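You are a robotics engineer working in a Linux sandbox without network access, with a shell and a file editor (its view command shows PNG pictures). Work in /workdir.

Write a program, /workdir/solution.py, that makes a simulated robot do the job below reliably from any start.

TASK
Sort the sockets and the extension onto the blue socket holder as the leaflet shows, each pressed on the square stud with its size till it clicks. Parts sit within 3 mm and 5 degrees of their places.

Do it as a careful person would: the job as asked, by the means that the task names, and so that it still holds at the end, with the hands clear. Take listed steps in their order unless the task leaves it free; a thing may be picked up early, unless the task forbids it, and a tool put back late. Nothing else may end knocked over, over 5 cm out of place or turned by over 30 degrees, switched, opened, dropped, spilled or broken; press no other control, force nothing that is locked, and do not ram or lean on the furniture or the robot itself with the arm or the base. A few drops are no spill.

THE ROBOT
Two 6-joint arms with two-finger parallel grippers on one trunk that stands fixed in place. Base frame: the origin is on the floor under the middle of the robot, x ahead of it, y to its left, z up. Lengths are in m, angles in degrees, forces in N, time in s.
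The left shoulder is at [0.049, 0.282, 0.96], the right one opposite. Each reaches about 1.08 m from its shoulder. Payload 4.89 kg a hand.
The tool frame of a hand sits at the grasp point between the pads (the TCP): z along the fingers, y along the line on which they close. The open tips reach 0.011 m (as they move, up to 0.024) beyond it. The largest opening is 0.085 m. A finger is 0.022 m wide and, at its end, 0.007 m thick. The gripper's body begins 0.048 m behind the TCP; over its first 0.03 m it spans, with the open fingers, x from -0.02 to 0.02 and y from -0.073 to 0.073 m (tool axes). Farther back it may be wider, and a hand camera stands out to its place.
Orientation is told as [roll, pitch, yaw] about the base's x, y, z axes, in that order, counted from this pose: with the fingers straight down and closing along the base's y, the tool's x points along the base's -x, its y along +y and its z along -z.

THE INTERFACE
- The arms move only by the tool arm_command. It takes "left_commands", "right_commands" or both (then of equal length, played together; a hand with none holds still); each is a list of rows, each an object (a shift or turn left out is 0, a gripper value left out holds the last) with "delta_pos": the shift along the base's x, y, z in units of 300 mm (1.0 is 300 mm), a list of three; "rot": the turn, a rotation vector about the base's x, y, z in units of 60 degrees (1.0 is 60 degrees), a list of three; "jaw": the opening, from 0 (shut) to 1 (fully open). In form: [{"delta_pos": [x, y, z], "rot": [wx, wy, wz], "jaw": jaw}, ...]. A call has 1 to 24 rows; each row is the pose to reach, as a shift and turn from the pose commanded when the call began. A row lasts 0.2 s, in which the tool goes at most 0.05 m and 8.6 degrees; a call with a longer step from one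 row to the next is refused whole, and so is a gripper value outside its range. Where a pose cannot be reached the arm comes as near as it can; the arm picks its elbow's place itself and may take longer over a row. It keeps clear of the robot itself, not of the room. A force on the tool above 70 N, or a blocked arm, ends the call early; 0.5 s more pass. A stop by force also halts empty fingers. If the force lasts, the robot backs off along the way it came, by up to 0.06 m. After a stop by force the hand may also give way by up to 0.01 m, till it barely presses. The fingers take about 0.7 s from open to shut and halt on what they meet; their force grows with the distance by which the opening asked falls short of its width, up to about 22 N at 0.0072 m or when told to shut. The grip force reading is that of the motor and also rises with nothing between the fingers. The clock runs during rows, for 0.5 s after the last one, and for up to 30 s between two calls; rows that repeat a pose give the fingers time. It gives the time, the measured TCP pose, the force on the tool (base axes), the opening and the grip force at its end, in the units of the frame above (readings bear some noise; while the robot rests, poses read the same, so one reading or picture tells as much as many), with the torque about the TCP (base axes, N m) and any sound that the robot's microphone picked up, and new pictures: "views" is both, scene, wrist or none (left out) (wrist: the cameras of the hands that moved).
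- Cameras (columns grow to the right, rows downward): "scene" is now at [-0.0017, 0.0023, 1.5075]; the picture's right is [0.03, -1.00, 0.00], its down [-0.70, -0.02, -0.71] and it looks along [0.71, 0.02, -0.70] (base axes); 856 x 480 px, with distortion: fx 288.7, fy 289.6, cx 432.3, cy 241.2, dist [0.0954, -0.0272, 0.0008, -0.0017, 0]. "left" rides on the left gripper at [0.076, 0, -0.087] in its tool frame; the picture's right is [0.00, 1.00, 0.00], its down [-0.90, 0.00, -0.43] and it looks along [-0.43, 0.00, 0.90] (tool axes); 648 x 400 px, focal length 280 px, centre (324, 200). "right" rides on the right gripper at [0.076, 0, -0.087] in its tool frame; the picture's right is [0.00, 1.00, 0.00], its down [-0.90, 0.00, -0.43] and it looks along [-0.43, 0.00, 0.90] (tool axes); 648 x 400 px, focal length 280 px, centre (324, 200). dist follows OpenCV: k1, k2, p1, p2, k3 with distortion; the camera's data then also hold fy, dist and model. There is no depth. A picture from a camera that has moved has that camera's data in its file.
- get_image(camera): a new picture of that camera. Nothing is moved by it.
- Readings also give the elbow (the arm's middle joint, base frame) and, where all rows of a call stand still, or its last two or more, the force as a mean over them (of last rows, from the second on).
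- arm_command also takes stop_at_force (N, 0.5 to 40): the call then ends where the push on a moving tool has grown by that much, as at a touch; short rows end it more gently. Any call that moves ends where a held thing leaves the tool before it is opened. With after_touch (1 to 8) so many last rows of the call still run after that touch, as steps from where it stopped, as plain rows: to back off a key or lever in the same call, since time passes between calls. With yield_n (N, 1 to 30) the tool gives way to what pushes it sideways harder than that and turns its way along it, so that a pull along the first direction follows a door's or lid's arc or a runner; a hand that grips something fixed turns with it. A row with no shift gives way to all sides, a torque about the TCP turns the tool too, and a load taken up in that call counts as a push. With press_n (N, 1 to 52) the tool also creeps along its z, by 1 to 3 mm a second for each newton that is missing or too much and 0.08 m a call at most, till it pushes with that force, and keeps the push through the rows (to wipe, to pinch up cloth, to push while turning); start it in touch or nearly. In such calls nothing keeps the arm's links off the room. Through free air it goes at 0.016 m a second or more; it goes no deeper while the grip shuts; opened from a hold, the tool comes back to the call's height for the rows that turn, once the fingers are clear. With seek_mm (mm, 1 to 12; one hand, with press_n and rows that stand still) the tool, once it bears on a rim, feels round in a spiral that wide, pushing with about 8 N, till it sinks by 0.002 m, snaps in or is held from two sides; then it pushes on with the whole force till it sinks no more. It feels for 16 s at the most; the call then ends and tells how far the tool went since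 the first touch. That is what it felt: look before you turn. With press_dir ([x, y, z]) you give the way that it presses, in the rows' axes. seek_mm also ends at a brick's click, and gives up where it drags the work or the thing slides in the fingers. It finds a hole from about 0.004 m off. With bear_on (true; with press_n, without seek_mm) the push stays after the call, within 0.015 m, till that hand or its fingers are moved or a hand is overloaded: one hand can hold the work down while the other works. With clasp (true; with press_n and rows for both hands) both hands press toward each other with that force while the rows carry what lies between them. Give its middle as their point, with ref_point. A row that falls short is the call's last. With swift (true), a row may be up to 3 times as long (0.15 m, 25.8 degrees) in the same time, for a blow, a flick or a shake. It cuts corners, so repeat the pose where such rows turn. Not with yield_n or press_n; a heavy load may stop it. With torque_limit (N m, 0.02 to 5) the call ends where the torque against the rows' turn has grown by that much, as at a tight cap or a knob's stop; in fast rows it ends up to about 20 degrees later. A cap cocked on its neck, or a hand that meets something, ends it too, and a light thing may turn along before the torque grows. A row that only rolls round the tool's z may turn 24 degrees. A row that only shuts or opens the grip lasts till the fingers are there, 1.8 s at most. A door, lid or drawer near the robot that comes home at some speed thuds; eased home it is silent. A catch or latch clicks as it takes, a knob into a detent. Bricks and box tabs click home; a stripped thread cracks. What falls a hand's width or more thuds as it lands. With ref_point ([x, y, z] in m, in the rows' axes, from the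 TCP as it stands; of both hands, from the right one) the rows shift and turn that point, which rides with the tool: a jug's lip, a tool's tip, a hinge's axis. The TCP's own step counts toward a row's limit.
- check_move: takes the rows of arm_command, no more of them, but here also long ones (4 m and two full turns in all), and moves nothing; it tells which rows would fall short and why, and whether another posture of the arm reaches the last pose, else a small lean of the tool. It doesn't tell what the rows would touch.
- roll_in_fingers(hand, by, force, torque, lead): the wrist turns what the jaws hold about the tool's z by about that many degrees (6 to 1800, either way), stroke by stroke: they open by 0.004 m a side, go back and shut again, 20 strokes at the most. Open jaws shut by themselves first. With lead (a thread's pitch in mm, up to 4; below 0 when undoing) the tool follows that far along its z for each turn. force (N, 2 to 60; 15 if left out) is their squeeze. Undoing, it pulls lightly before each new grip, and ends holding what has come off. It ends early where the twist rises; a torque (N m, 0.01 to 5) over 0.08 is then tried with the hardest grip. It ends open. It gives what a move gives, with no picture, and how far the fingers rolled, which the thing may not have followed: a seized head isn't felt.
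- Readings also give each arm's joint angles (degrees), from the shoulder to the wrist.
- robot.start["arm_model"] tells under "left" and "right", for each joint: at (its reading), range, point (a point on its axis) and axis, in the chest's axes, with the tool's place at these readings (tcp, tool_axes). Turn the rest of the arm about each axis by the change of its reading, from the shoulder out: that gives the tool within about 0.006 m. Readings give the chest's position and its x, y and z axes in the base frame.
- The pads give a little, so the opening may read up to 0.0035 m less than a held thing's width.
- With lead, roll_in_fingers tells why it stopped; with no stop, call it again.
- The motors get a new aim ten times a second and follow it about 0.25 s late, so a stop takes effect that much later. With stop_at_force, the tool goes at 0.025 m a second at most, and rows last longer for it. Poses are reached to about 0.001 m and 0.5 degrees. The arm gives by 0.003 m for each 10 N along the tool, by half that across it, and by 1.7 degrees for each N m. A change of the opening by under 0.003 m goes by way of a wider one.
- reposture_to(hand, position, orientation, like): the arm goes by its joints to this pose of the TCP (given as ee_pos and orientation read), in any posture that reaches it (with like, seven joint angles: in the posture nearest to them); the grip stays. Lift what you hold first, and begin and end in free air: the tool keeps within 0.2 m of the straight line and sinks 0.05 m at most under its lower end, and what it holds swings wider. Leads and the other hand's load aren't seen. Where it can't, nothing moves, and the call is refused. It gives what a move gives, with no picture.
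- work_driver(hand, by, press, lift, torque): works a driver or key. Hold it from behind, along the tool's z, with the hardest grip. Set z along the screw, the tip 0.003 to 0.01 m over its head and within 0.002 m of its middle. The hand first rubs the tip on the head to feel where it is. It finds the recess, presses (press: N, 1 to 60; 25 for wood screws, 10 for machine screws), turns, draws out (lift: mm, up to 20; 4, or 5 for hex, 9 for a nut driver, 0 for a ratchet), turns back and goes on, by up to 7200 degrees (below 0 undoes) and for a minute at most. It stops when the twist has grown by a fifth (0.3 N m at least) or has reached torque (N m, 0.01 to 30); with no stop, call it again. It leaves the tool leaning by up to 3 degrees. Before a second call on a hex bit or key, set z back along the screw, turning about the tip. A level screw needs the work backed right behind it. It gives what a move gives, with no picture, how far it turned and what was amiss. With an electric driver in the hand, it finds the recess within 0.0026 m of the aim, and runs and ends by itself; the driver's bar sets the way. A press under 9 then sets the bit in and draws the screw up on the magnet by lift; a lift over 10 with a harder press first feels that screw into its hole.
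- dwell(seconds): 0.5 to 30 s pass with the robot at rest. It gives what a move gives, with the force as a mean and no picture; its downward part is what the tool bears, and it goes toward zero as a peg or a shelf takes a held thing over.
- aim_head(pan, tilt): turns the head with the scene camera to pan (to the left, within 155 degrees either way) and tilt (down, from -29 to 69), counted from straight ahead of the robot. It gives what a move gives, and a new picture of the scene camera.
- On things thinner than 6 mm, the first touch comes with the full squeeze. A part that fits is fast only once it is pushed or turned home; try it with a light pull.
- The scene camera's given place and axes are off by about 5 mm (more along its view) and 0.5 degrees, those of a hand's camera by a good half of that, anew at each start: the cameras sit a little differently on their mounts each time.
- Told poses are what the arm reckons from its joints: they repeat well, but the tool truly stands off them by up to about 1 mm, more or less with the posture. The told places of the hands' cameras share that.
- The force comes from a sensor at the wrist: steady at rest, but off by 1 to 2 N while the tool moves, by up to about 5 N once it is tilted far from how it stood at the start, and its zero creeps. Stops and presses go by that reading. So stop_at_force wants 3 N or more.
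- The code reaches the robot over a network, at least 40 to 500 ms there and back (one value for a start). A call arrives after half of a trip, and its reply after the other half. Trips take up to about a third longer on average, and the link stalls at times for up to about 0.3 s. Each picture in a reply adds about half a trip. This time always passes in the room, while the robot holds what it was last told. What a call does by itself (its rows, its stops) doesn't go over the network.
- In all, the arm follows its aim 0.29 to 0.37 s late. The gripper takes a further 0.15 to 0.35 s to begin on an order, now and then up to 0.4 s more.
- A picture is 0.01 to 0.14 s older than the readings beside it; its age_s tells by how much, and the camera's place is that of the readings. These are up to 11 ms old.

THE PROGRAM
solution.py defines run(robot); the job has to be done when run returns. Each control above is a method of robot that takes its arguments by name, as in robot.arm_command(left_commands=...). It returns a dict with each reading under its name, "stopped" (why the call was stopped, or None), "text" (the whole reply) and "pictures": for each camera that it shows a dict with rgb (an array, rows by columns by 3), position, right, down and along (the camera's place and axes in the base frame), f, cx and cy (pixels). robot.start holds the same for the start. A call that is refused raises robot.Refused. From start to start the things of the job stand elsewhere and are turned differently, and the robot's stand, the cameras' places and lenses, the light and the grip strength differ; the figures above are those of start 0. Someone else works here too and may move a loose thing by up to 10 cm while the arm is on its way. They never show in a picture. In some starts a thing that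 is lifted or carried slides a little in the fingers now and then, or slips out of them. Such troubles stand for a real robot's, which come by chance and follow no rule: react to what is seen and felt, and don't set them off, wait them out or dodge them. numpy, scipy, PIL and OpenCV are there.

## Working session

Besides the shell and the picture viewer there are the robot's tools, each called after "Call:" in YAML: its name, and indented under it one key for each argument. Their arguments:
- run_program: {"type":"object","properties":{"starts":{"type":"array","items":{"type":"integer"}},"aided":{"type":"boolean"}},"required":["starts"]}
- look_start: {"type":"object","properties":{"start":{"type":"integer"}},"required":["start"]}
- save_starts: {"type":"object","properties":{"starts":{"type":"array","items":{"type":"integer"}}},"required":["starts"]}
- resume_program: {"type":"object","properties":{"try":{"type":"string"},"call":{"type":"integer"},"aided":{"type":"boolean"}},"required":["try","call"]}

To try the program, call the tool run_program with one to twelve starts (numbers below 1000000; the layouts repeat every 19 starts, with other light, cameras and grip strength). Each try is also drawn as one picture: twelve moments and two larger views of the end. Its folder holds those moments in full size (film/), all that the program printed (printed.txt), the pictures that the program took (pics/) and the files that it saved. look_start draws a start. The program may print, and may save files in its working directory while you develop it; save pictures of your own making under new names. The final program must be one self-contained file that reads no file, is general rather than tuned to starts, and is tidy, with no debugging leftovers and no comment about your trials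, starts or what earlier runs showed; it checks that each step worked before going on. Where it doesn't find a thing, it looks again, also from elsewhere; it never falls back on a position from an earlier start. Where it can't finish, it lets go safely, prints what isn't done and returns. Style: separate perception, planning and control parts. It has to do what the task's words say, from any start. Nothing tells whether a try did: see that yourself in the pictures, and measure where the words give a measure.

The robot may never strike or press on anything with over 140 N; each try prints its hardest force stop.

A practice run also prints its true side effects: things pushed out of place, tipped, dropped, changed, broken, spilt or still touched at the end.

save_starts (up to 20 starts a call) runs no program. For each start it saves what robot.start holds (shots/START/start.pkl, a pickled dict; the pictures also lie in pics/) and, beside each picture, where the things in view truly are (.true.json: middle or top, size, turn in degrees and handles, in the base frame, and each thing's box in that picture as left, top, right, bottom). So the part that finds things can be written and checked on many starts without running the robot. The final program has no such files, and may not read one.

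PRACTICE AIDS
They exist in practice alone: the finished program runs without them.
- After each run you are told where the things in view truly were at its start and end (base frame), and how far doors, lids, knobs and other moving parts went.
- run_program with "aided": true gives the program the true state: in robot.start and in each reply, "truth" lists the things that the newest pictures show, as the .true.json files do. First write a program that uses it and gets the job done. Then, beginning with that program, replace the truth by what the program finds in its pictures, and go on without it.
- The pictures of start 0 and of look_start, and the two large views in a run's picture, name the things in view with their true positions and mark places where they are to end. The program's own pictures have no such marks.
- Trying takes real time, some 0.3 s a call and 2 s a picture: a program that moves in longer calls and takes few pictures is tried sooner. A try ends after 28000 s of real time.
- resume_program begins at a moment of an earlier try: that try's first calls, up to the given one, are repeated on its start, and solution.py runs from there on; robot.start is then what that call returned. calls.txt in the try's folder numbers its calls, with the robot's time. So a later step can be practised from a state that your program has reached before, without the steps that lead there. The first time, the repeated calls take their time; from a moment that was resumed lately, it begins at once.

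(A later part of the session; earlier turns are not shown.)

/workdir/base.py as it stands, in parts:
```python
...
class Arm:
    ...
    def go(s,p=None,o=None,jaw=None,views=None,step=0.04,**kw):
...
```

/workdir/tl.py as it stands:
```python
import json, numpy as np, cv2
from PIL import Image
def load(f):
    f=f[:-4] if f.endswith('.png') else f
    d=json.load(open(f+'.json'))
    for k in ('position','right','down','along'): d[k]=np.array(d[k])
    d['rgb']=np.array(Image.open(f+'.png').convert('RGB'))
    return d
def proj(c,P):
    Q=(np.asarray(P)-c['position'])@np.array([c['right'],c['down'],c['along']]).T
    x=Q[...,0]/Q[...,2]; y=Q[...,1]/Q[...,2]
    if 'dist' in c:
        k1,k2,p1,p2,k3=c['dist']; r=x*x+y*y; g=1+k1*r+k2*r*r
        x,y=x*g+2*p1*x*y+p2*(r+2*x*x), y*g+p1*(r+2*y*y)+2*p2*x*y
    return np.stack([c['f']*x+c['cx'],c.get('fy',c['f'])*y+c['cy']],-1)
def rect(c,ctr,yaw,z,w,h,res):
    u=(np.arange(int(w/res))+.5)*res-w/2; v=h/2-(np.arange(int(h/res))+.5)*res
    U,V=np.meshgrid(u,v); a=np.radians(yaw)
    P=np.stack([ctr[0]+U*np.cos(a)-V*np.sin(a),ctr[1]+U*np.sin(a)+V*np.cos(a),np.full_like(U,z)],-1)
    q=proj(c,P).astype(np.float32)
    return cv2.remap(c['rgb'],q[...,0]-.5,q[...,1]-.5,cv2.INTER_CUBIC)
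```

View /workdir/pics/a.png

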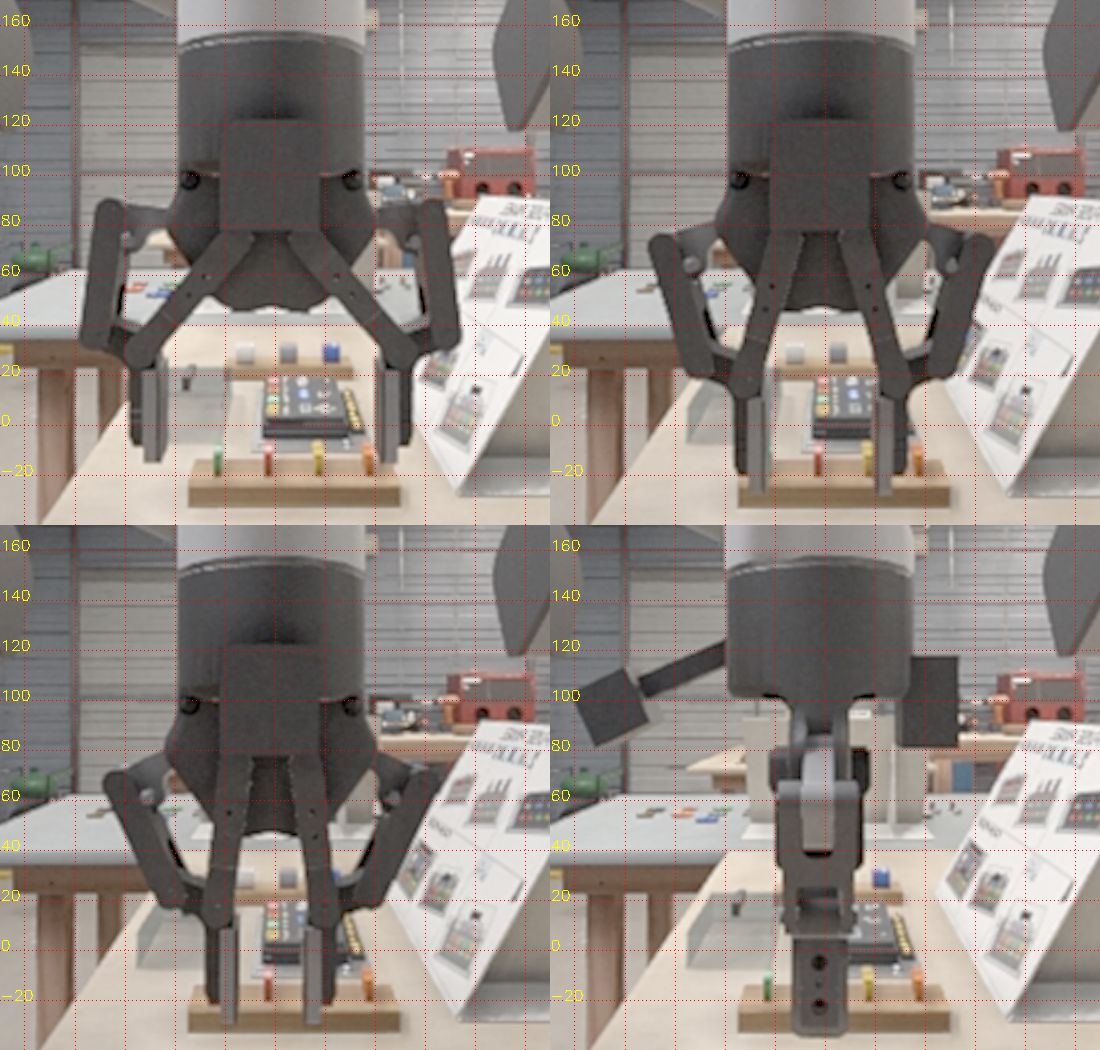

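```bash
cd /workdir; cat > fit0.py <<'E'
from tl import *
import glob
from scipy.optimize import least_squares
from scipy.spatial.transform import Rotation as Rot
from scipy.ndimage import map_coordinates, gaussian_filter1d
def corr(c,m):
    R=np.array([c['right'],c['down'],c['along']]); U,_,Vt=np.linalg.svd(R); R=U@Vt
    R2=Rot.from_rotvec(m[3:]).as_matrix()@R
    return dict(c,position=c['position']+R.T@m[:3],right=R2[0],down=R2[1],along=R2[2])
def samp(img,q):
    q=np.asarray(q,np.float32); s=q.shape[:-1]; q=q.reshape(-1,1,2) if q.ndim!=3 else q
    return cv2.remap(img,q[...,0]-.5,q[...,1]-.5,cv2.INTER_CUBIC).reshape(s+(-1,))
def rect_pts(u,v,w,h,z,n=4):
    P=[];T=[]
    for t in np.linspace(-.35,.35,n):
        P+= [(u+t*w,v+h/2,z),(u+t*w,v-h/2,z),(u+w/2,v+t*h,z),(u-w/2,v+t*h,z)]
        T+= [(0,1,0),(0,-1,0),(1,0,0),(-1,0,0)]
    return P,T
def model(g):
    P=[];N=[];K=[]
    for i in range(7):
        p,n=rect_pts((i-3)*.045,g[0],g[1],g[2],0);P+=p;N+=n;K+=[0]*len(p)
    for i in range(5):
        p,n=rect_pts((i-2)*g[6],g[3],g[4],g[5],0);P+=p;N+=n;K+=[0]*len(p)
    for i in range(7):
        p,n=rect_pts((i-3)*.045,g[7],g[9],g[9],g[10],3);P+=p;N+=n;K+=[1]*len(p)
    for i in range(5):
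        p,n=rect_pts((i-2)*g[6],g[8],g[9],g[9],g[10],3);P+=p;N+=n;K+=[1]*len(p)
    p,n=rect_pts(0,g[11],g[12],g[13],0,14);P+=p;N+=n;K+=[2]*len(p)
    return np.array(P),np.array(N,float),np.array(K)
def place(P,h,vec=False):
    return P@Rot.from_euler('z',h[3]).as_matrix().T+(0 if vec else h[:3])
def measure(c,P,N,K,reach):
    q=proj(c,P); T=np.cross(N,[0,0,1.]); t=proj(c,P+T*1e-4)-q; n=np.stack([t[:,1],-t[:,0]],1); n/=np.linalg.norm(n,axis=1)[:,None]
    n*=np.sign(((proj(c,P+N*1e-4)-q)*n).sum(1))[:,None]
    s=np.arange(-reach,reach+.01,.25)
    S=samp(c['rgb'].astype(np.float32),q[:,None]+s[None,:,None]*n[:,None])
    G=np.linalg.norm(gaussian_filter1d(S,2,axis=1,order=1,mode='nearest'),axis=2)
    k=G.argmax(1); ok=(k>0)&(k<len(s)-1)&(G.max(1)>2)&(q[:,0]>5)&(q[:,0]<643)&(q[:,1]>5)&(q[:,1]<240)
    k=np.clip(k,1,len(s)-2); i=np.arange(len(k)); a,b,d=G[i,k-1],G[i,k],G[i,k+1]
    off=s[k]+.25*.5*(a-d)/np.minimum(a-2*b+d,-1e-6)
    ok&=~((K==2)&(((c['position']-P)*N).sum(1)>-0.02))
    return q+off[:,None]*n,n,ok
if __name__=='__main__':
    F=[f for f in sorted(glob.glob('runs/004_start4/pics/*left.png'))][1:6]+[f'runs/003_start4/pics/{n}_left.png' for n in ['013','014','015','017','011']]
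    C=[load(f) for f in F]
    x=np.r_[np.zeros(6),.6945,.0452,.75,np.radians(-92.4), -.052,.0254,.016,.017,.043,.0126,.063,-.024,.042,.010,.017,0,.32,.124,0.]
    x=np.r_[x,np.zeros(3*len(C))]
    for reach in (5,4,3,2,2,2):
        M=[]
        for j,c in enumerate(C):
            P,N,K=model(x[10:24]);c=corr(c,x[:6]);c['position']=c['position']+x[25+3*j:28+3*j]
            M.append(measure(c,place(P,x[6:10]),place(N,x[6:10],1),K,reach))
        def res(x):
            P,N,K=model(x[10:24]);W=place(P,x[6:10]);r=[]
            for j,(c,(q,n,ok)) in enumerate(zip(C,M)):
                c=corr(c,x[:6]);c['position']=c['position']+x[25+3*j:28+3*j]
                r.append((((proj(c,W)-q)*n).sum(1)+x[24]*(K==0))[ok])
            return np.r_[np.concatenate(r),x[:3]/.003*.3,x[21]*1e4,x[25:]/.0003*.3]
        s=least_squares(res,x,loss='soft_l1',f_scale=.3,x_scale='jac');x=s.x
        print(np.median(abs(s.fun)),len(s.fun))
    np.set_printoptions(suppress=True,precision=2,linewidth=150)
    print('cam',x[:3]*1e3,np.degrees(x[3:6]),'holder',x[6:9]*1e3,np.degrees(x[9]));print(x[10:24]*1e3,x[24]);print(x[25:].reshape(-1,3).T*1e3)
    np.save('calL4.npy',x)
    c=corr(C[6],x[:6]); c['position']+=x[25+18:28+18];P,N,K=model(x[10:24]);q=proj(c,place(P,x[6:10]))
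    im=cv2.resize(c['rgb'],None,fx=4,fy=4,interpolation=cv2.INTER_CUBIC)
    for p in q: cv2.circle(im,tuple((p*4).astype(int)),1,(0,255,0),-1)
    Image.fromarray(im[400:1000,900:2200][::-1,::-1]).save('pics/a.png')
E
python3 fit0.py
```

```text
0.4612942258990016 2517
0.22801559055121157 2662
0.17965966702685637 2658
0.14504998499678567 2639
0.14584972033837787 2638
0.1454649895900127 2637
cam [ 3.83 -0.69 -0.31] [0.05 0.28 0.16] holder [694.66  47.07 748.96] -92.36245291594882
[-52.15  24.5   13.89  16.74  42.85   6.45  63.43 -25.17  41.44  10.18  12.83   0.   323.64 124.75] 0.3105840912138003
[[ 0.01  0.01 -0.03  0.11 -0.05 -0.34  0.14  0.16 -0.3   0.14]
 [-0.03  0.08  0.04  0.11 -0.06 -0.05  1.62 -1.82  0.05 -0.15]
 [-0.11  0.15  0.14 -0.07 -0.21  0.09 -1.29 -1.41  1.21  1.32]]
```

View /workdir/pics/a.png

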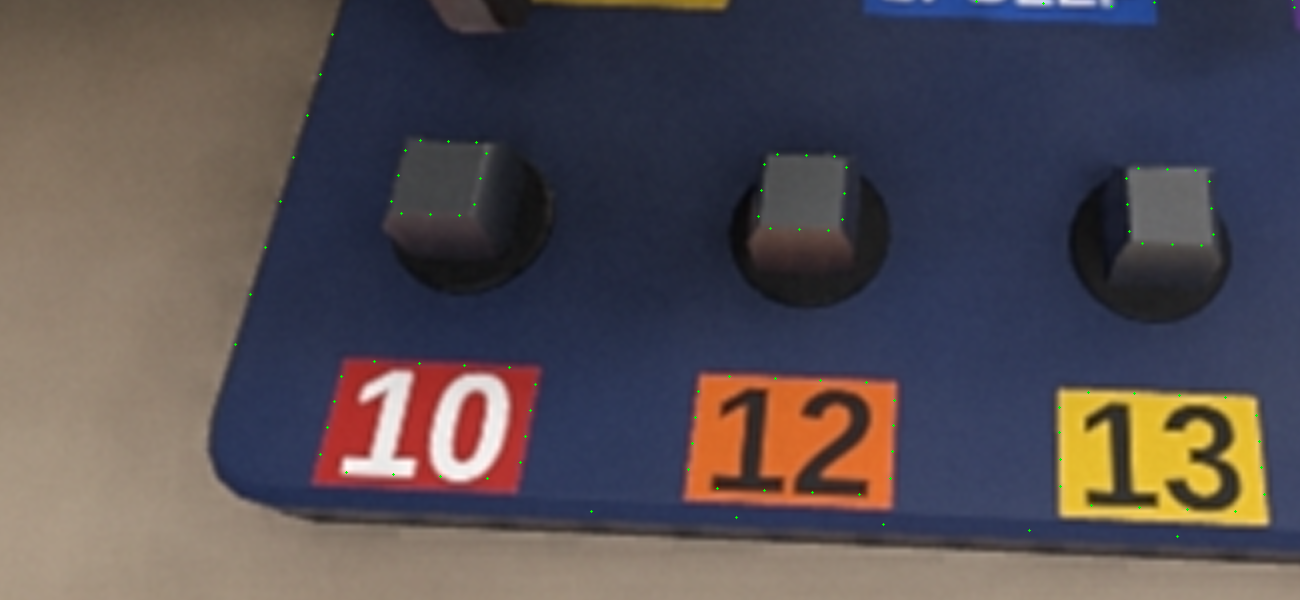

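```bash
cd /workdir; python3 - <<'E'
s=open('fit0.py').read()
s=s.replace("(i-3)*.045","(i-3)*g[11]").replace("rect_pts(0,g[11],g[12],g[13],0,14)","rect_pts(0,0,g[12],g[13],-.001,14)").replace(".017,0,.32",".013,.044,.316").replace("x[21]*1e4,","")
s=s.replace(".6945,.0452,.75,np.radians(-92.4), -.052,.0254,.016,.017,.043,.0126,.063,-.024,.042",".6946,.047,.754,np.radians(-92.4), -.051,.0248,.0156,.0165,.042,.0123,.062,-.0246,.0405").replace("x=np.r_[np.zeros(6),","x=np.r_[.0038,-.0007,0,.001,.005,.003,")
s=s.replace("k=G.argmax(1);","""pk=np.zeros(G.shape,bool); pk[:,1:-1]=(G[:,1:-1]>=G[:,:-2])&(G[:,1:-1]>G[:,2:])&(G[:,1:-1]>.4*G.max(1)[:,None])
    k=np.where(K==0,len(s)-1-pk[:,::-1].argmax(1),G.argmax(1));""")
s=s.replace("(5,4,3,2,2,2)","(4,3,2,2,2,2)")
open('fit0.py','w').write(s)
E
python3 fit0.py
```

```text
0.1519708877990824 2553
0.1411882328116309 2656
0.1223172704052311 2663
0.12234812159394917 2667
0.12299622360693757 2666
0.12258546535038295 2666
cam [3.74 0.57 0.41] [0.02 0.29 0.16] holder [694.43  47.06 753.3 ] -92.35225085744467
[-51.81  23.93  14.98  16.23  41.87  11.92  61.98 -24.75  40.34   9.95  12.53  43.97 317.64 122.65] 0.32005212616968115
[[-0.04 -0.06 -0.12  0.02 -0.14  0.02  0.22  0.22 -0.14  0.07]
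 [ 0.04  0.11  0.07  0.12 -0.1  -0.03 -0.09 -0.05  0.07 -0.14]
 [-0.08  0.11  0.06 -0.13 -0.18  0.04  0.07 -0.05  0.26 -0.06]]
```

View /workdir/pics/a.png

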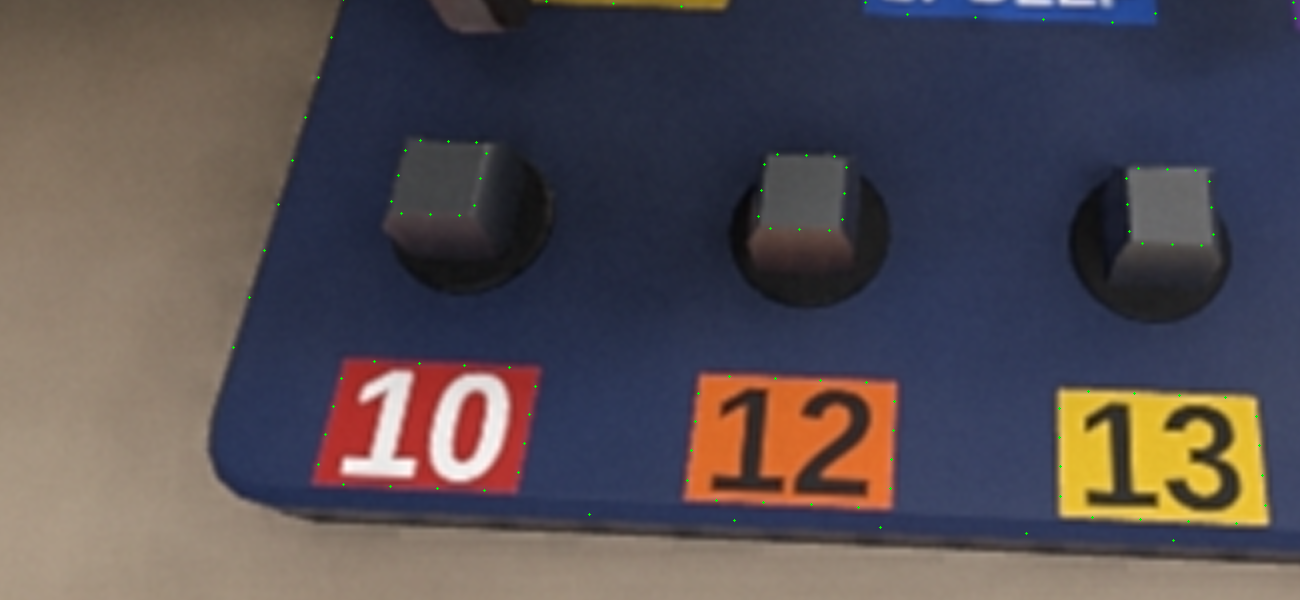

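```bash
cd /workdir; cat base.py > solution.py; cat >> solution.py <<'E'
def run(robot):
    L=Arm(robot,'left'); Rr=Arm(robot,'right')
    Rr.go([0.5,-0.45,1.05])
    L.go([.45,.38,.95],[0,-50,0])
    for x,y in [(.504,.378),(.496,.246),(.486,.122),(.477,.04),(.538,.085),(.561,-.087)]:
        L.go([x-.0,y,.87],[0,-50,0]); L.go([x-.0,y,.85 if y>.2 or y<0 else .825],views='wrist'); L.go([x,y,.87])
    L.go([.45,.4,1.0],[0,0,0])
    Rr.go([.5,-.27,.95],[0,-50,0])
    for x,y in [(.528,-.23),(.577,-.269),(.567,-.156),(.659,-.24)]:
        Rr.go([x-.0,y,.87],[0,-50,0]); Rr.go([x-.0,y,.845 if x>.6 else .83],views='wrist'); Rr.go([x,y,.87])
E
```

```text
(no output)
```

Call:
run_program:
  starts: [4]

```text
start 4: the program ran to its end; ended at 58 s after 34 calls; force stops 0; side effects: none; picture: runs/008_start4/film.png
truly, at the start (base frame, m): socket holder middle [0.694, 0.046, 0.753], turned -92.0 degrees; banded short socket middle [0.577, -0.269, 0.759], turned 177.0 degrees; banded short socket middle [0.486, 0.122, 0.759], turned -179.0 degrees; banded short socket middle [0.659, -0.24, 0.759], turned -100.0 degrees; banded short socket middle [0.477, 0.04, 0.759], turned 126.0 degrees; banded short socket middle [0.528, -0.23, 0.759], turned 170.0 degrees; banded short socket middle [0.538, 0.081, 0.759], turned 65.0 degrees; banded short socket middle [0.567, -0.156, 0.759], turned -19.0 degrees; banded deep socket middle [0.496, 0.246, 0.778], turned 111.0 degrees; banded deep socket middle [0.561, -0.087, 0.778], turned -9.0 degrees; banded deep socket middle [0.574, 0.208, 0.778], turned -12.0 degrees; banded deep socket middle [0.796, -0.215, 0.778], turned -43.0 degrees; banded short extension middle [0.504, 0.378, 0.777],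 turned -27.0 degrees; maxi fuse middle [0.704, -0.48, 0.765], turned -90.0 degrees; maxi fuse middle [0.658, -0.48, 0.765], turned -90.0 degrees; maxi fuse middle [0.612, -0.48, 0.765], turned -90.0 degrees
truly, at the end (base frame, m): socket holder middle [0.694, 0.046, 0.753], turned -92.0 degrees; banded short socket middle [0.577, -0.269, 0.759], turned 177.0 degrees; banded short socket middle [0.486, 0.122, 0.759], turned -179.0 degrees; banded short socket middle [0.659, -0.24, 0.759], turned -100.0 degrees; banded short socket middle [0.477, 0.04, 0.759], turned 126.0 degrees; banded short socket middle [0.528, -0.23, 0.759], turned 170.0 degrees; banded short socket middle [0.538, 0.081, 0.759], turned 65.0 degrees; banded short socket middle [0.567, -0.156, 0.759], turned -19.0 degrees; banded deep socket middle [0.496, 0.246, 0.778], turned 111.0 degrees; banded deep socket middle [0.561, -0.087, 0.778], turned -9.0 degrees; banded deep socket middle [0.574, 0.208, 0.778], turned -12.0 degrees; banded deep socket middle [0.796, -0.215, 0.778], turned -43.0 degrees; banded short extension middle [0.504, 0.378, 0.777], turned -27.0 degrees; maxi fuse middle [0.658, -0.48, 0.765], turned -90.0 degrees; maxi fuse middle [0.704, -0.48, 0.765], turned -90.0 degrees; wooden fuse block middle [0.635, -0.48, 0.75], turned -90.0 degrees
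```

```bash
cd /workdir; cat > prof.py <<'E'
from fit0 import *
from look4 import P
x=np.load('calL4.npy')
F=[f for f in sorted(glob.glob('runs/008_start4/pics/*.png')) if not f.split('/')[-1].startswith('000')]
names=['ext','d13','s12','s14','s19','d17','s17','s10','s22','s13']
ims=[]
for f,n in zip(F,names):
    c=load(f)
    if 'left' in f: c=corr(c,x[:6])
    X,Y,yaw,h,d=P[n]
    res=.0001 if h<.05 else .0002
    U,V=np.meshgrid(np.arange(-190,190)*res,np.arange(470,-70,-1)*res)
    W=np.stack([np.full_like(U,X),Y-U,.7391+V],-1)
    im=samp(c['rgb'],proj(c,W)).copy()
    for z in np.arange(0,.09,.005):
        i=int(round(470-z/res))
        if 0<=i<540: im[i,::6]=(255,0,0); cv2.putText(im,'%d'%round(z*1000),(0,i),0,.4,(255,255,0))
    for u in np.arange(-.015,.016,.005): im[::6,int(round(190+u/res))]=(255,0,0)
    v=np.array([X,Y,.76])-c['position']
    cv2.putText(im,n+' tan%.2f'%(-v[2]/v[0]),(60,20),0,.7,(0,255,0),2)
    ims.append(im)
Image.fromarray(np.vstack([np.hstack(ims[:5]),np.hstack(ims[5:])])).save('pics/a.png')
E
python3 prof.py
```

```text
(no output)
```

View /workdir/pics/a.png

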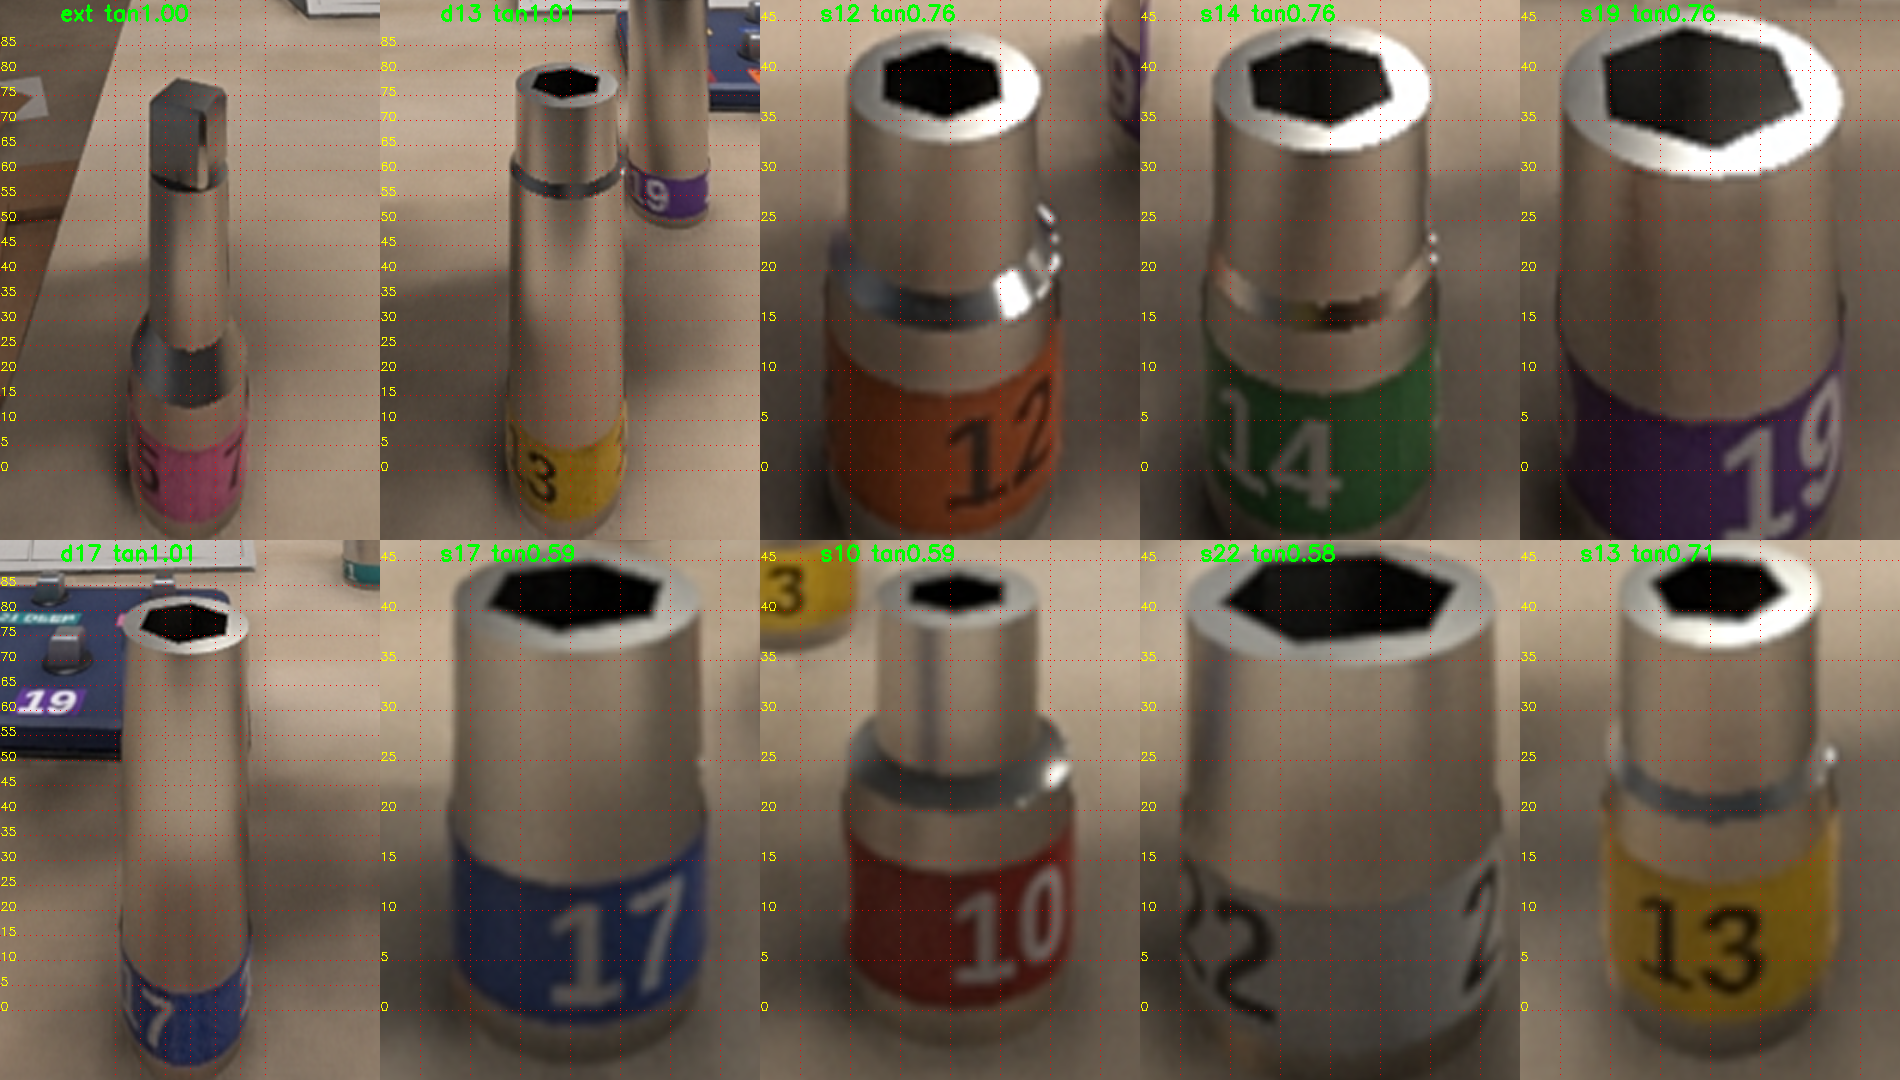

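```bash
mkdir -p /workdir/src; cd /workdir; cat > src/10_things.py <<'E'
"""Sort the sockets and the extension onto the blue socket holder, in the leaflet's order.

The file has five parts: what is known about the things, perception, planning, control
and the job itself. Lengths are in metres, angles in degrees, forces in newtons.
"""
from dataclasses import dataclass, field, replace

import cv2
import numpy as np
from scipy.ndimage import gaussian_filter1d
from scipy.optimize import least_squares
from scipy.spatial.transform import Rotation

UP = np.array([0.0, 0.0, 1.0])
SIDES = ("left", "right")


# ======================================================================================
# The things and the hand
# ======================================================================================

COLOURS = {
    "red": (185, 40, 40), "orange": (230, 105, 35), "yellow": (235, 190, 35),
    "green": (55, 155, 75), "blue": (50, 95, 200), "purple": (120, 60, 165),
    "white": (235, 235, 235), "teal": (35, 145, 145), "pink": (225, 110, 165),
    "plate": (50, 60, 100), "bench": (195, 170, 140),
}


@dataclass(frozen=True)
class Kind:
    """One part of the set, with its stud's place on the holder."""
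    name: str
    colour: str
    height: float
    radius: float
    top_radius: float
    shoulder: float      # height at which the radius steps down to top_radius
    flats: float         # width of the hexagon, or of the extension's square
    stud: tuple
    tips: tuple          # heights over the foot at which the fingertips may hold it

    @property
    def corners(self):
        return 4 if self.name == "extension" else 6

    def width_at(self, tip):
        return 2 * (self.radius if tip < self.shoulder else self.top_radius)


def short_socket(size, colour, radius, top_radius, place):
    tips = (0.009, 0.024) if top_radius < radius else (0.012, 0.022)
    return Kind(f"socket {size}", colour, 0.038, radius, top_radius, 0.023, size / 1000,
                (0.044 * place, -0.025), tips)


def deep_socket(size, colour, radius, top_radius, place):
    return Kind(f"deep socket {size}", colour, 0.077, radius, top_radius, 0.061, size / 1000,
                (0.062 * place, 0.040), (0.036,))


LEAFLET_ORDER = (
    deep_socket(13, "yellow", 0.0113, 0.0100, -2),
    deep_socket(17, "blue", 0.0123, 0.0123, -1),
    deep_socket(19, "purple", 0.0138, 0.0138, 0),
    deep_socket(21, "teal", 0.0148, 0.0148, 1),
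    Kind("extension", "pink", 0.075, 0.0113, 0.0080, 0.030, 0.0120, (0.124, 0.040), (0.036,)),
    short_socket(10, "red", 0.0113, 0.0080, -3),
    short_socket(12, "orange", 0.0113, 0.0095, -2),
    short_socket(13, "yellow", 0.0113, 0.0100, -1),
    short_socket(14, "green", 0.0113, 0.0105, 0),
    short_socket(17, "blue", 0.0123, 0.0123, 1),
    short_socket(19, "purple", 0.0138, 0.0138, 2),
    short_socket(22, "white", 0.0158, 0.0158, 3),
)
BAND = (0.003, 0.017)            # the colour band's lower and upper edge over a part's foot
TALLEST = 0.077

HOLDER_SIZE = (0.320, 0.124)
PLATE_TOP = 0.0142               # heights over the bench
SEAT = 0.0162
STUD_TOP = 0.0267
STUD_TIP = 0.010                 # width of a stud's tapered end

LEAFLET_SIZE = (0.185, 0.420, 0.265)     # depth, width and height of a leaning leaflet
BENCH_HEIGHTS = (0.68, 0.80)
WORK_AREA = ((0.35, 1.15), (-0.65, 0.65))

CAMERA_IN_TOOL = np.array([0.076, 0.0, -0.087])
CAMERA_AXES_IN_TOOL = np.array([[0.0, 1.0, 0.0], [-0.9026, 0.0, -0.4305], [-0.4305, 0.0, 0.9026]])
FULL_OPENING = 0.085
FINGERS_DOWN = np.diag([-1.0, 1.0, -1.0])


def spin(angle):
    """The rotation about the vertical."""
    c, s = np.cos(np.radians(angle)), np.sin(np.radians(angle))
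    return np.array([[c, -s, 0.0], [s, c, 0.0], [0.0, 0.0, 1.0]])


def wrap(angle, period=360.0):
    return (angle + period / 2) % period - period / 2


def unit(vectors):
    return vectors / np.linalg.norm(vectors, axis=-1, keepdims=True)


def spokes(angles):
    """Level unit vectors at these headings."""
    a = np.radians(angles)
    return np.stack([np.cos(a), np.sin(a), np.zeros_like(a)], -1)


def heading(vector):
    return np.degrees(np.arctan2(vector[..., 1], vector[..., 0]))


@dataclass
class Frame:
    """Something that stands on the bench: the middle of its foot and its heading."""
    foot: np.ndarray
    yaw: float = 0.0

    def points(self, local):
        return self.foot + np.asarray(local) @ spin(self.yaw).T

    def local(self, points):
        return (np.asarray(points) - self.foot) @ spin(self.yaw)


@dataclass
class Pose:
    """A pose of the tool: it leans forward by tilt, about the line on which it closes."""
    at: np.ndarray
    yaw: float = 0.0
    tilt: float = 0.0

    @property
    def axes(self):
        c, s = np.cos(np.radians(self.tilt)), np.sin(np.radians(self.tilt))
        return spin(self.yaw) @ np.array([[c, 0.0, -s], [0.0, 1.0, 0.0], [s, 0.0, c]]) @ FINGERS_DOWN

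    def shifted(self, shift):
        return replace(self, at=self.at + shift)

    def at_height(self, z):
        return self.shifted((z - self.at[2]) * UP)

    def toward(self, other, share):
        return Pose(self.at + share * (other.at - self.at), self.yaw + share * (other.yaw - self.yaw),
                    self.tilt + share * (other.tilt - self.tilt))


def tip_reach(opening):
    """How far the fingertips reach beyond the TCP."""
    return np.sqrt(0.057 ** 2 - (opening / 2 - 0.0055) ** 2) - 0.0324


def hand_blocks(opening):
    """The hand as blocks in the tool frame, each an array of 2 x 2 x 2 corners."""
    def block(half_x, near, far, x=0.0):
        return np.array([[[(x + sx * half_x, y, end[2]) for y in end[:2]] for end in (near, far)]
                         for sx in (-1, 1)])

    s, tip = opening / 2, tip_reach(opening)
    elbow, elbow_z = 0.066 + 0.1 * opening, -0.062 - 0.28 * opening
    finger = [
        block(0.011, (s, s + 0.0075, tip), (s, s + 0.0075, tip - 0.038)),
        block(0.009, (s + 0.007, s + 0.013, tip - 0.006), (s + 0.007, s + 0.014, tip - 0.042)),
        block(0.014, (s + 0.002, s + 0.031, tip - 0.041), (s + 0.002, s + 0.036, tip - 0.054)),
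        block(0.014, (s + 0.018, s + 0.033, tip - 0.046), (elbow - 0.016, elbow, elbow_z)),
        block(0.020, (s + 0.001, s + 0.015, tip - 0.040), (0.006, 0.020, -0.078)),
        block(0.011, (0.030, elbow, elbow_z + 0.008), (0.030, elbow, elbow_z - 0.010)),
    ]
    body = [
        block(0.016, (-0.024, 0.024, -0.047), (-0.042, 0.042, -0.075)),
        block(0.020, (-0.042, 0.042, -0.075), (-0.040, 0.040, -0.100)),
        block(0.039, (-0.039, 0.039, -0.100), (-0.039, 0.039, -0.200)),
        block(0.012, (-0.021, 0.021, -0.081), (-0.021, 0.021, -0.117), x=-0.043),
        block(0.017, (-0.022, 0.022, -0.080), (-0.022, 0.022, -0.114), x=0.083),
    ]
    return finger + [b * (1, -1, 1) for b in finger] + body


E
cat > src/50_arm.py <<'E'
# ======================================================================================
# Control
# ======================================================================================

class Arm:
    """One arm: keeps the commanded pose and turns paths into rows."""
    ROW_STEP, ROW_TURN, MOST_ROWS = 0.040, 8.0, 24

    def __init__(self, robot, side):
        self.robot, self.side = robot, side
        self.reply = robot.start
        self.opening = FULL_OPENING
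        self.pose = Pose(np.zeros(3))
        self.pose = self.measured_pose()

    def reading(self, name):
        return np.array(self.reply[f"{self.side}_{name}"], float)

    @property
    def width(self):
        return float(self.reading("gripper_width"))

    @property
    def axes(self):
        turn = Rotation.from_euler("xyz", self.reading("orientation"), degrees=True)
        return turn.as_matrix() @ FINGERS_DOWN

    def measured_pose(self):
        axes = self.axes
        yaw = self.pose.yaw + wrap(heading(axes[:, 1]) - 90 - self.pose.yaw)
        return Pose(self.reading("ee_pos"), yaw, np.degrees(np.arctan2(axes[:, 2] @ spokes(yaw), -axes[2, 2])))

    def send(self, poses, **options):
        """Play these poses as one call; tell whether it ran to its end."""
        rows = [{"delta_pos": ((p.at - self.pose.at) / 0.3).tolist(),
                 "rot": (Rotation.from_matrix(p.axes @ self.pose.axes.T).as_rotvec(degrees=True) / 60).tolist(),
                 "jaw": float(self.opening / FULL_OPENING)} for p in poses]
        self.reply = self.robot.arm_command(**{f"{self.side}_commands": rows}, **options)
        self.pose = poses[-1]
        return not self.reply["stopped"]

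    def rows_along(self, path, step):
        """Poses for the rows along a path, eased at both ends of each leg."""
        poses, last = [], self.pose
        for goal in path:
            turn = np.hypot(goal.yaw - last.yaw, goal.tilt - last.tilt)
            span = max(np.linalg.norm(goal.at - last.at) / step, turn / self.ROW_TURN)
            if span > 1e-3:
                speeds = np.array([0.5] + [1.0] * int(np.ceil(span - 1)) + [0.5])
                poses += [last.toward(goal, share) for share in np.cumsum(speeds) / speeds.sum()]
            last = goal
        return poses + [last]

    def move(self, *path, step=ROW_STEP):
        """Follow a path through free air; tell whether the tool got there."""
        poses = self.rows_along(path, step)
        while poses:
            count = min(len(poses), self.MOST_ROWS)
            while abs(poses[count - 1].yaw - self.pose.yaw) > 160:
                count -= 1
            if not self.send(poses[:count]):
                break
            poses = poses[count:]
        real = self.measured_pose()
        arrived = not poses and np.linalg.norm(real.at - self.pose.at) < 0.003 and abs(real.yaw - self.pose.yaw) < 2
        if not arrived:
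            self.pose = real
        return arrived

    def set_opening(self, opening):
        self.opening = opening
        self.send([self.pose] * 2)

    def lower(self, z, force, step=0.002):
        """Go straight down to this height or till the push has grown by force; tell whether it touched."""
        goal = self.pose.at_height(z)
        count = int(np.clip(np.ceil((self.pose.at[2] - z) / step), 1, self.MOST_ROWS))
        free = self.send([self.pose.toward(goal, (i + 1) / count) for i in range(count)], stop_at_force=force)
        if not free:
            self.pose = goal.at_height(self.reading("ee_pos")[2])
        return not free

    def picture(self):
        self.reply = {**self.reply, **self.robot.get_image(camera=self.side)}
        return self.reply["pictures"][self.side]


E
cat src/10_things.py src/50_arm.py > solution.py; cat >> solution.py <<'E'
import pickle
def run(robot):
    A={s:Arm(robot,s) for s in SIDES}
    T=robot.start['truth']; H=[t for t in T if t['name']=='socket holder'][0]['centre']
    log={'start':robot.start,'views':[]}
    park={'left':Pose(np.array([.42,.52,1.05])),'right':Pose(np.array([.42,-.52,1.05]))}
    for s in SIDES: A[s].move(park[s])
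    log['scene']=robot.get_image(camera='scene')
    print(log['scene'].keys())
    rng=np.random.default_rng(int(H[0]*1e4))
    for s,sg in (('left',1),('right',-1)):
        a=A[s]; base=np.array([.06,.42*sg,0])
        def look(p,tag):
            ok=a.move(p); a.picture(); log['views'].append((tag,s,ok,a.reply))
        for dy,xs in ((.33,(-.26,-.1,.05)),(.11,(.05,-.1,-.26))):
            for dx in xs: look(Pose(np.array([H[0]+dx,H[1]+sg*dy,.93]),0,15),'survey')
        c=np.array([H[0],H[1],.875]); d=(c-base)*[1,1,0]; r=np.linalg.norm(d); c=c-d/r*max(0,r-.86)
        for yaw in (-60,0,60): look(Pose(c.copy(),yaw,0),'calib')
        P=[t for t in T if 'banded' in t['name'] and (t['centre'][1]-H[1])*sg>0 and t['centre'][0]<H[0]+.06 and np.linalg.norm((np.array(t['centre'])-base)[:2])<.87]
        a.opening=.046
        for t in P[:3]:
            look(Pose(np.array([*t['centre'][:2],.86]),rng.uniform(-70,70),0),'hover')
        a.opening=.085
        a.move(a.pose.at_height(.95),park[s])
    pickle.dump(log,open('log.pkl','wb'))
E
```

```text
(no output)
```

Call:
run_program:
  starts: [19]
  aided: true

```text
start 19: the program ran to its end; ended at 76 s after 53 calls; force stops 0; side effects: none; picture: runs/009_start19/film.png
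truly, at the start (base frame, m): socket holder middle [0.81, 0.116, 0.753], turned 174.0 degrees; banded short socket middle [0.74, -0.195, 0.759], turned -131.0 degrees; banded short socket middle [0.903, 0.399, 0.759], turned 26.0 degrees; banded short socket middle [0.769, -0.113, 0.759], turned 163.0 degrees; banded short socket middle [0.666, 0.29, 0.759], turned -152.0 degrees; banded short socket middle [0.87, -0.023, 0.759], turned -122.0 degrees; banded short socket middle [0.694, 0.338, 0.759], turned -178.0 degrees; banded short socket middle [0.759, -0.306, 0.759], turned 89.0 degrees; banded deep socket middle [0.922, 0.326, 0.778], turned 28.0 degrees; banded deep socket middle [0.812, -0.279, 0.778], turned 81.0 degrees; banded deep socket middle [0.849, 0.352, 0.778], turned -108.0 degrees; banded deep socket middle [0.783, -0.001, 0.778], turned -19.0 degrees; banded short extension middle [0.753, 0.282, 0.777], turned 82.0 degrees; maxi fuse middle [0.766, -0.43, 0.765], turned -90.0 degrees; maxi fuse middle [0.812, -0.43, 0.765], turned -90.0 degrees; maxi fuse middle [0.858, -0.43, 0.765], turned -90.0 degrees
truly, at the end (base frame, m): socket holder middle [0.81, 0.116, 0.753], turned 174.0 degrees; banded short socket middle [0.74, -0.195, 0.759], turned -131.0 degrees; banded short socket middle [0.903, 0.399, 0.759], turned 26.0 degrees; banded short socket middle [0.769, -0.113, 0.759], turned 163.0 degrees; banded short socket middle [0.666, 0.29, 0.759], turned -152.0 degrees; banded short socket middle [0.87, -0.023, 0.759], turned -122.0 degrees; banded short socket middle [0.694, 0.338, 0.759], turned -178.0 degrees; banded short socket middle [0.759, -0.306, 0.759], turned 89.0 degrees; banded deep socket middle [0.922, 0.326,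 0.778], turned 28.0 degrees; banded deep socket middle [0.812, -0.279, 0.778], turned 81.0 degrees; banded deep socket middle [0.849, 0.352, 0.778], turned -108.0 degrees; banded deep socket middle [0.783, -0.001, 0.778], turned -19.0 degrees; banded short extension middle [0.753, 0.282, 0.777], turned 82.0 degrees; clear panel lid middle [0.712, -0.63, 0.77], turned -90.0 degrees
dict_keys(['stopped', 'text', 'taken', 'truth', 'pictures'])
```

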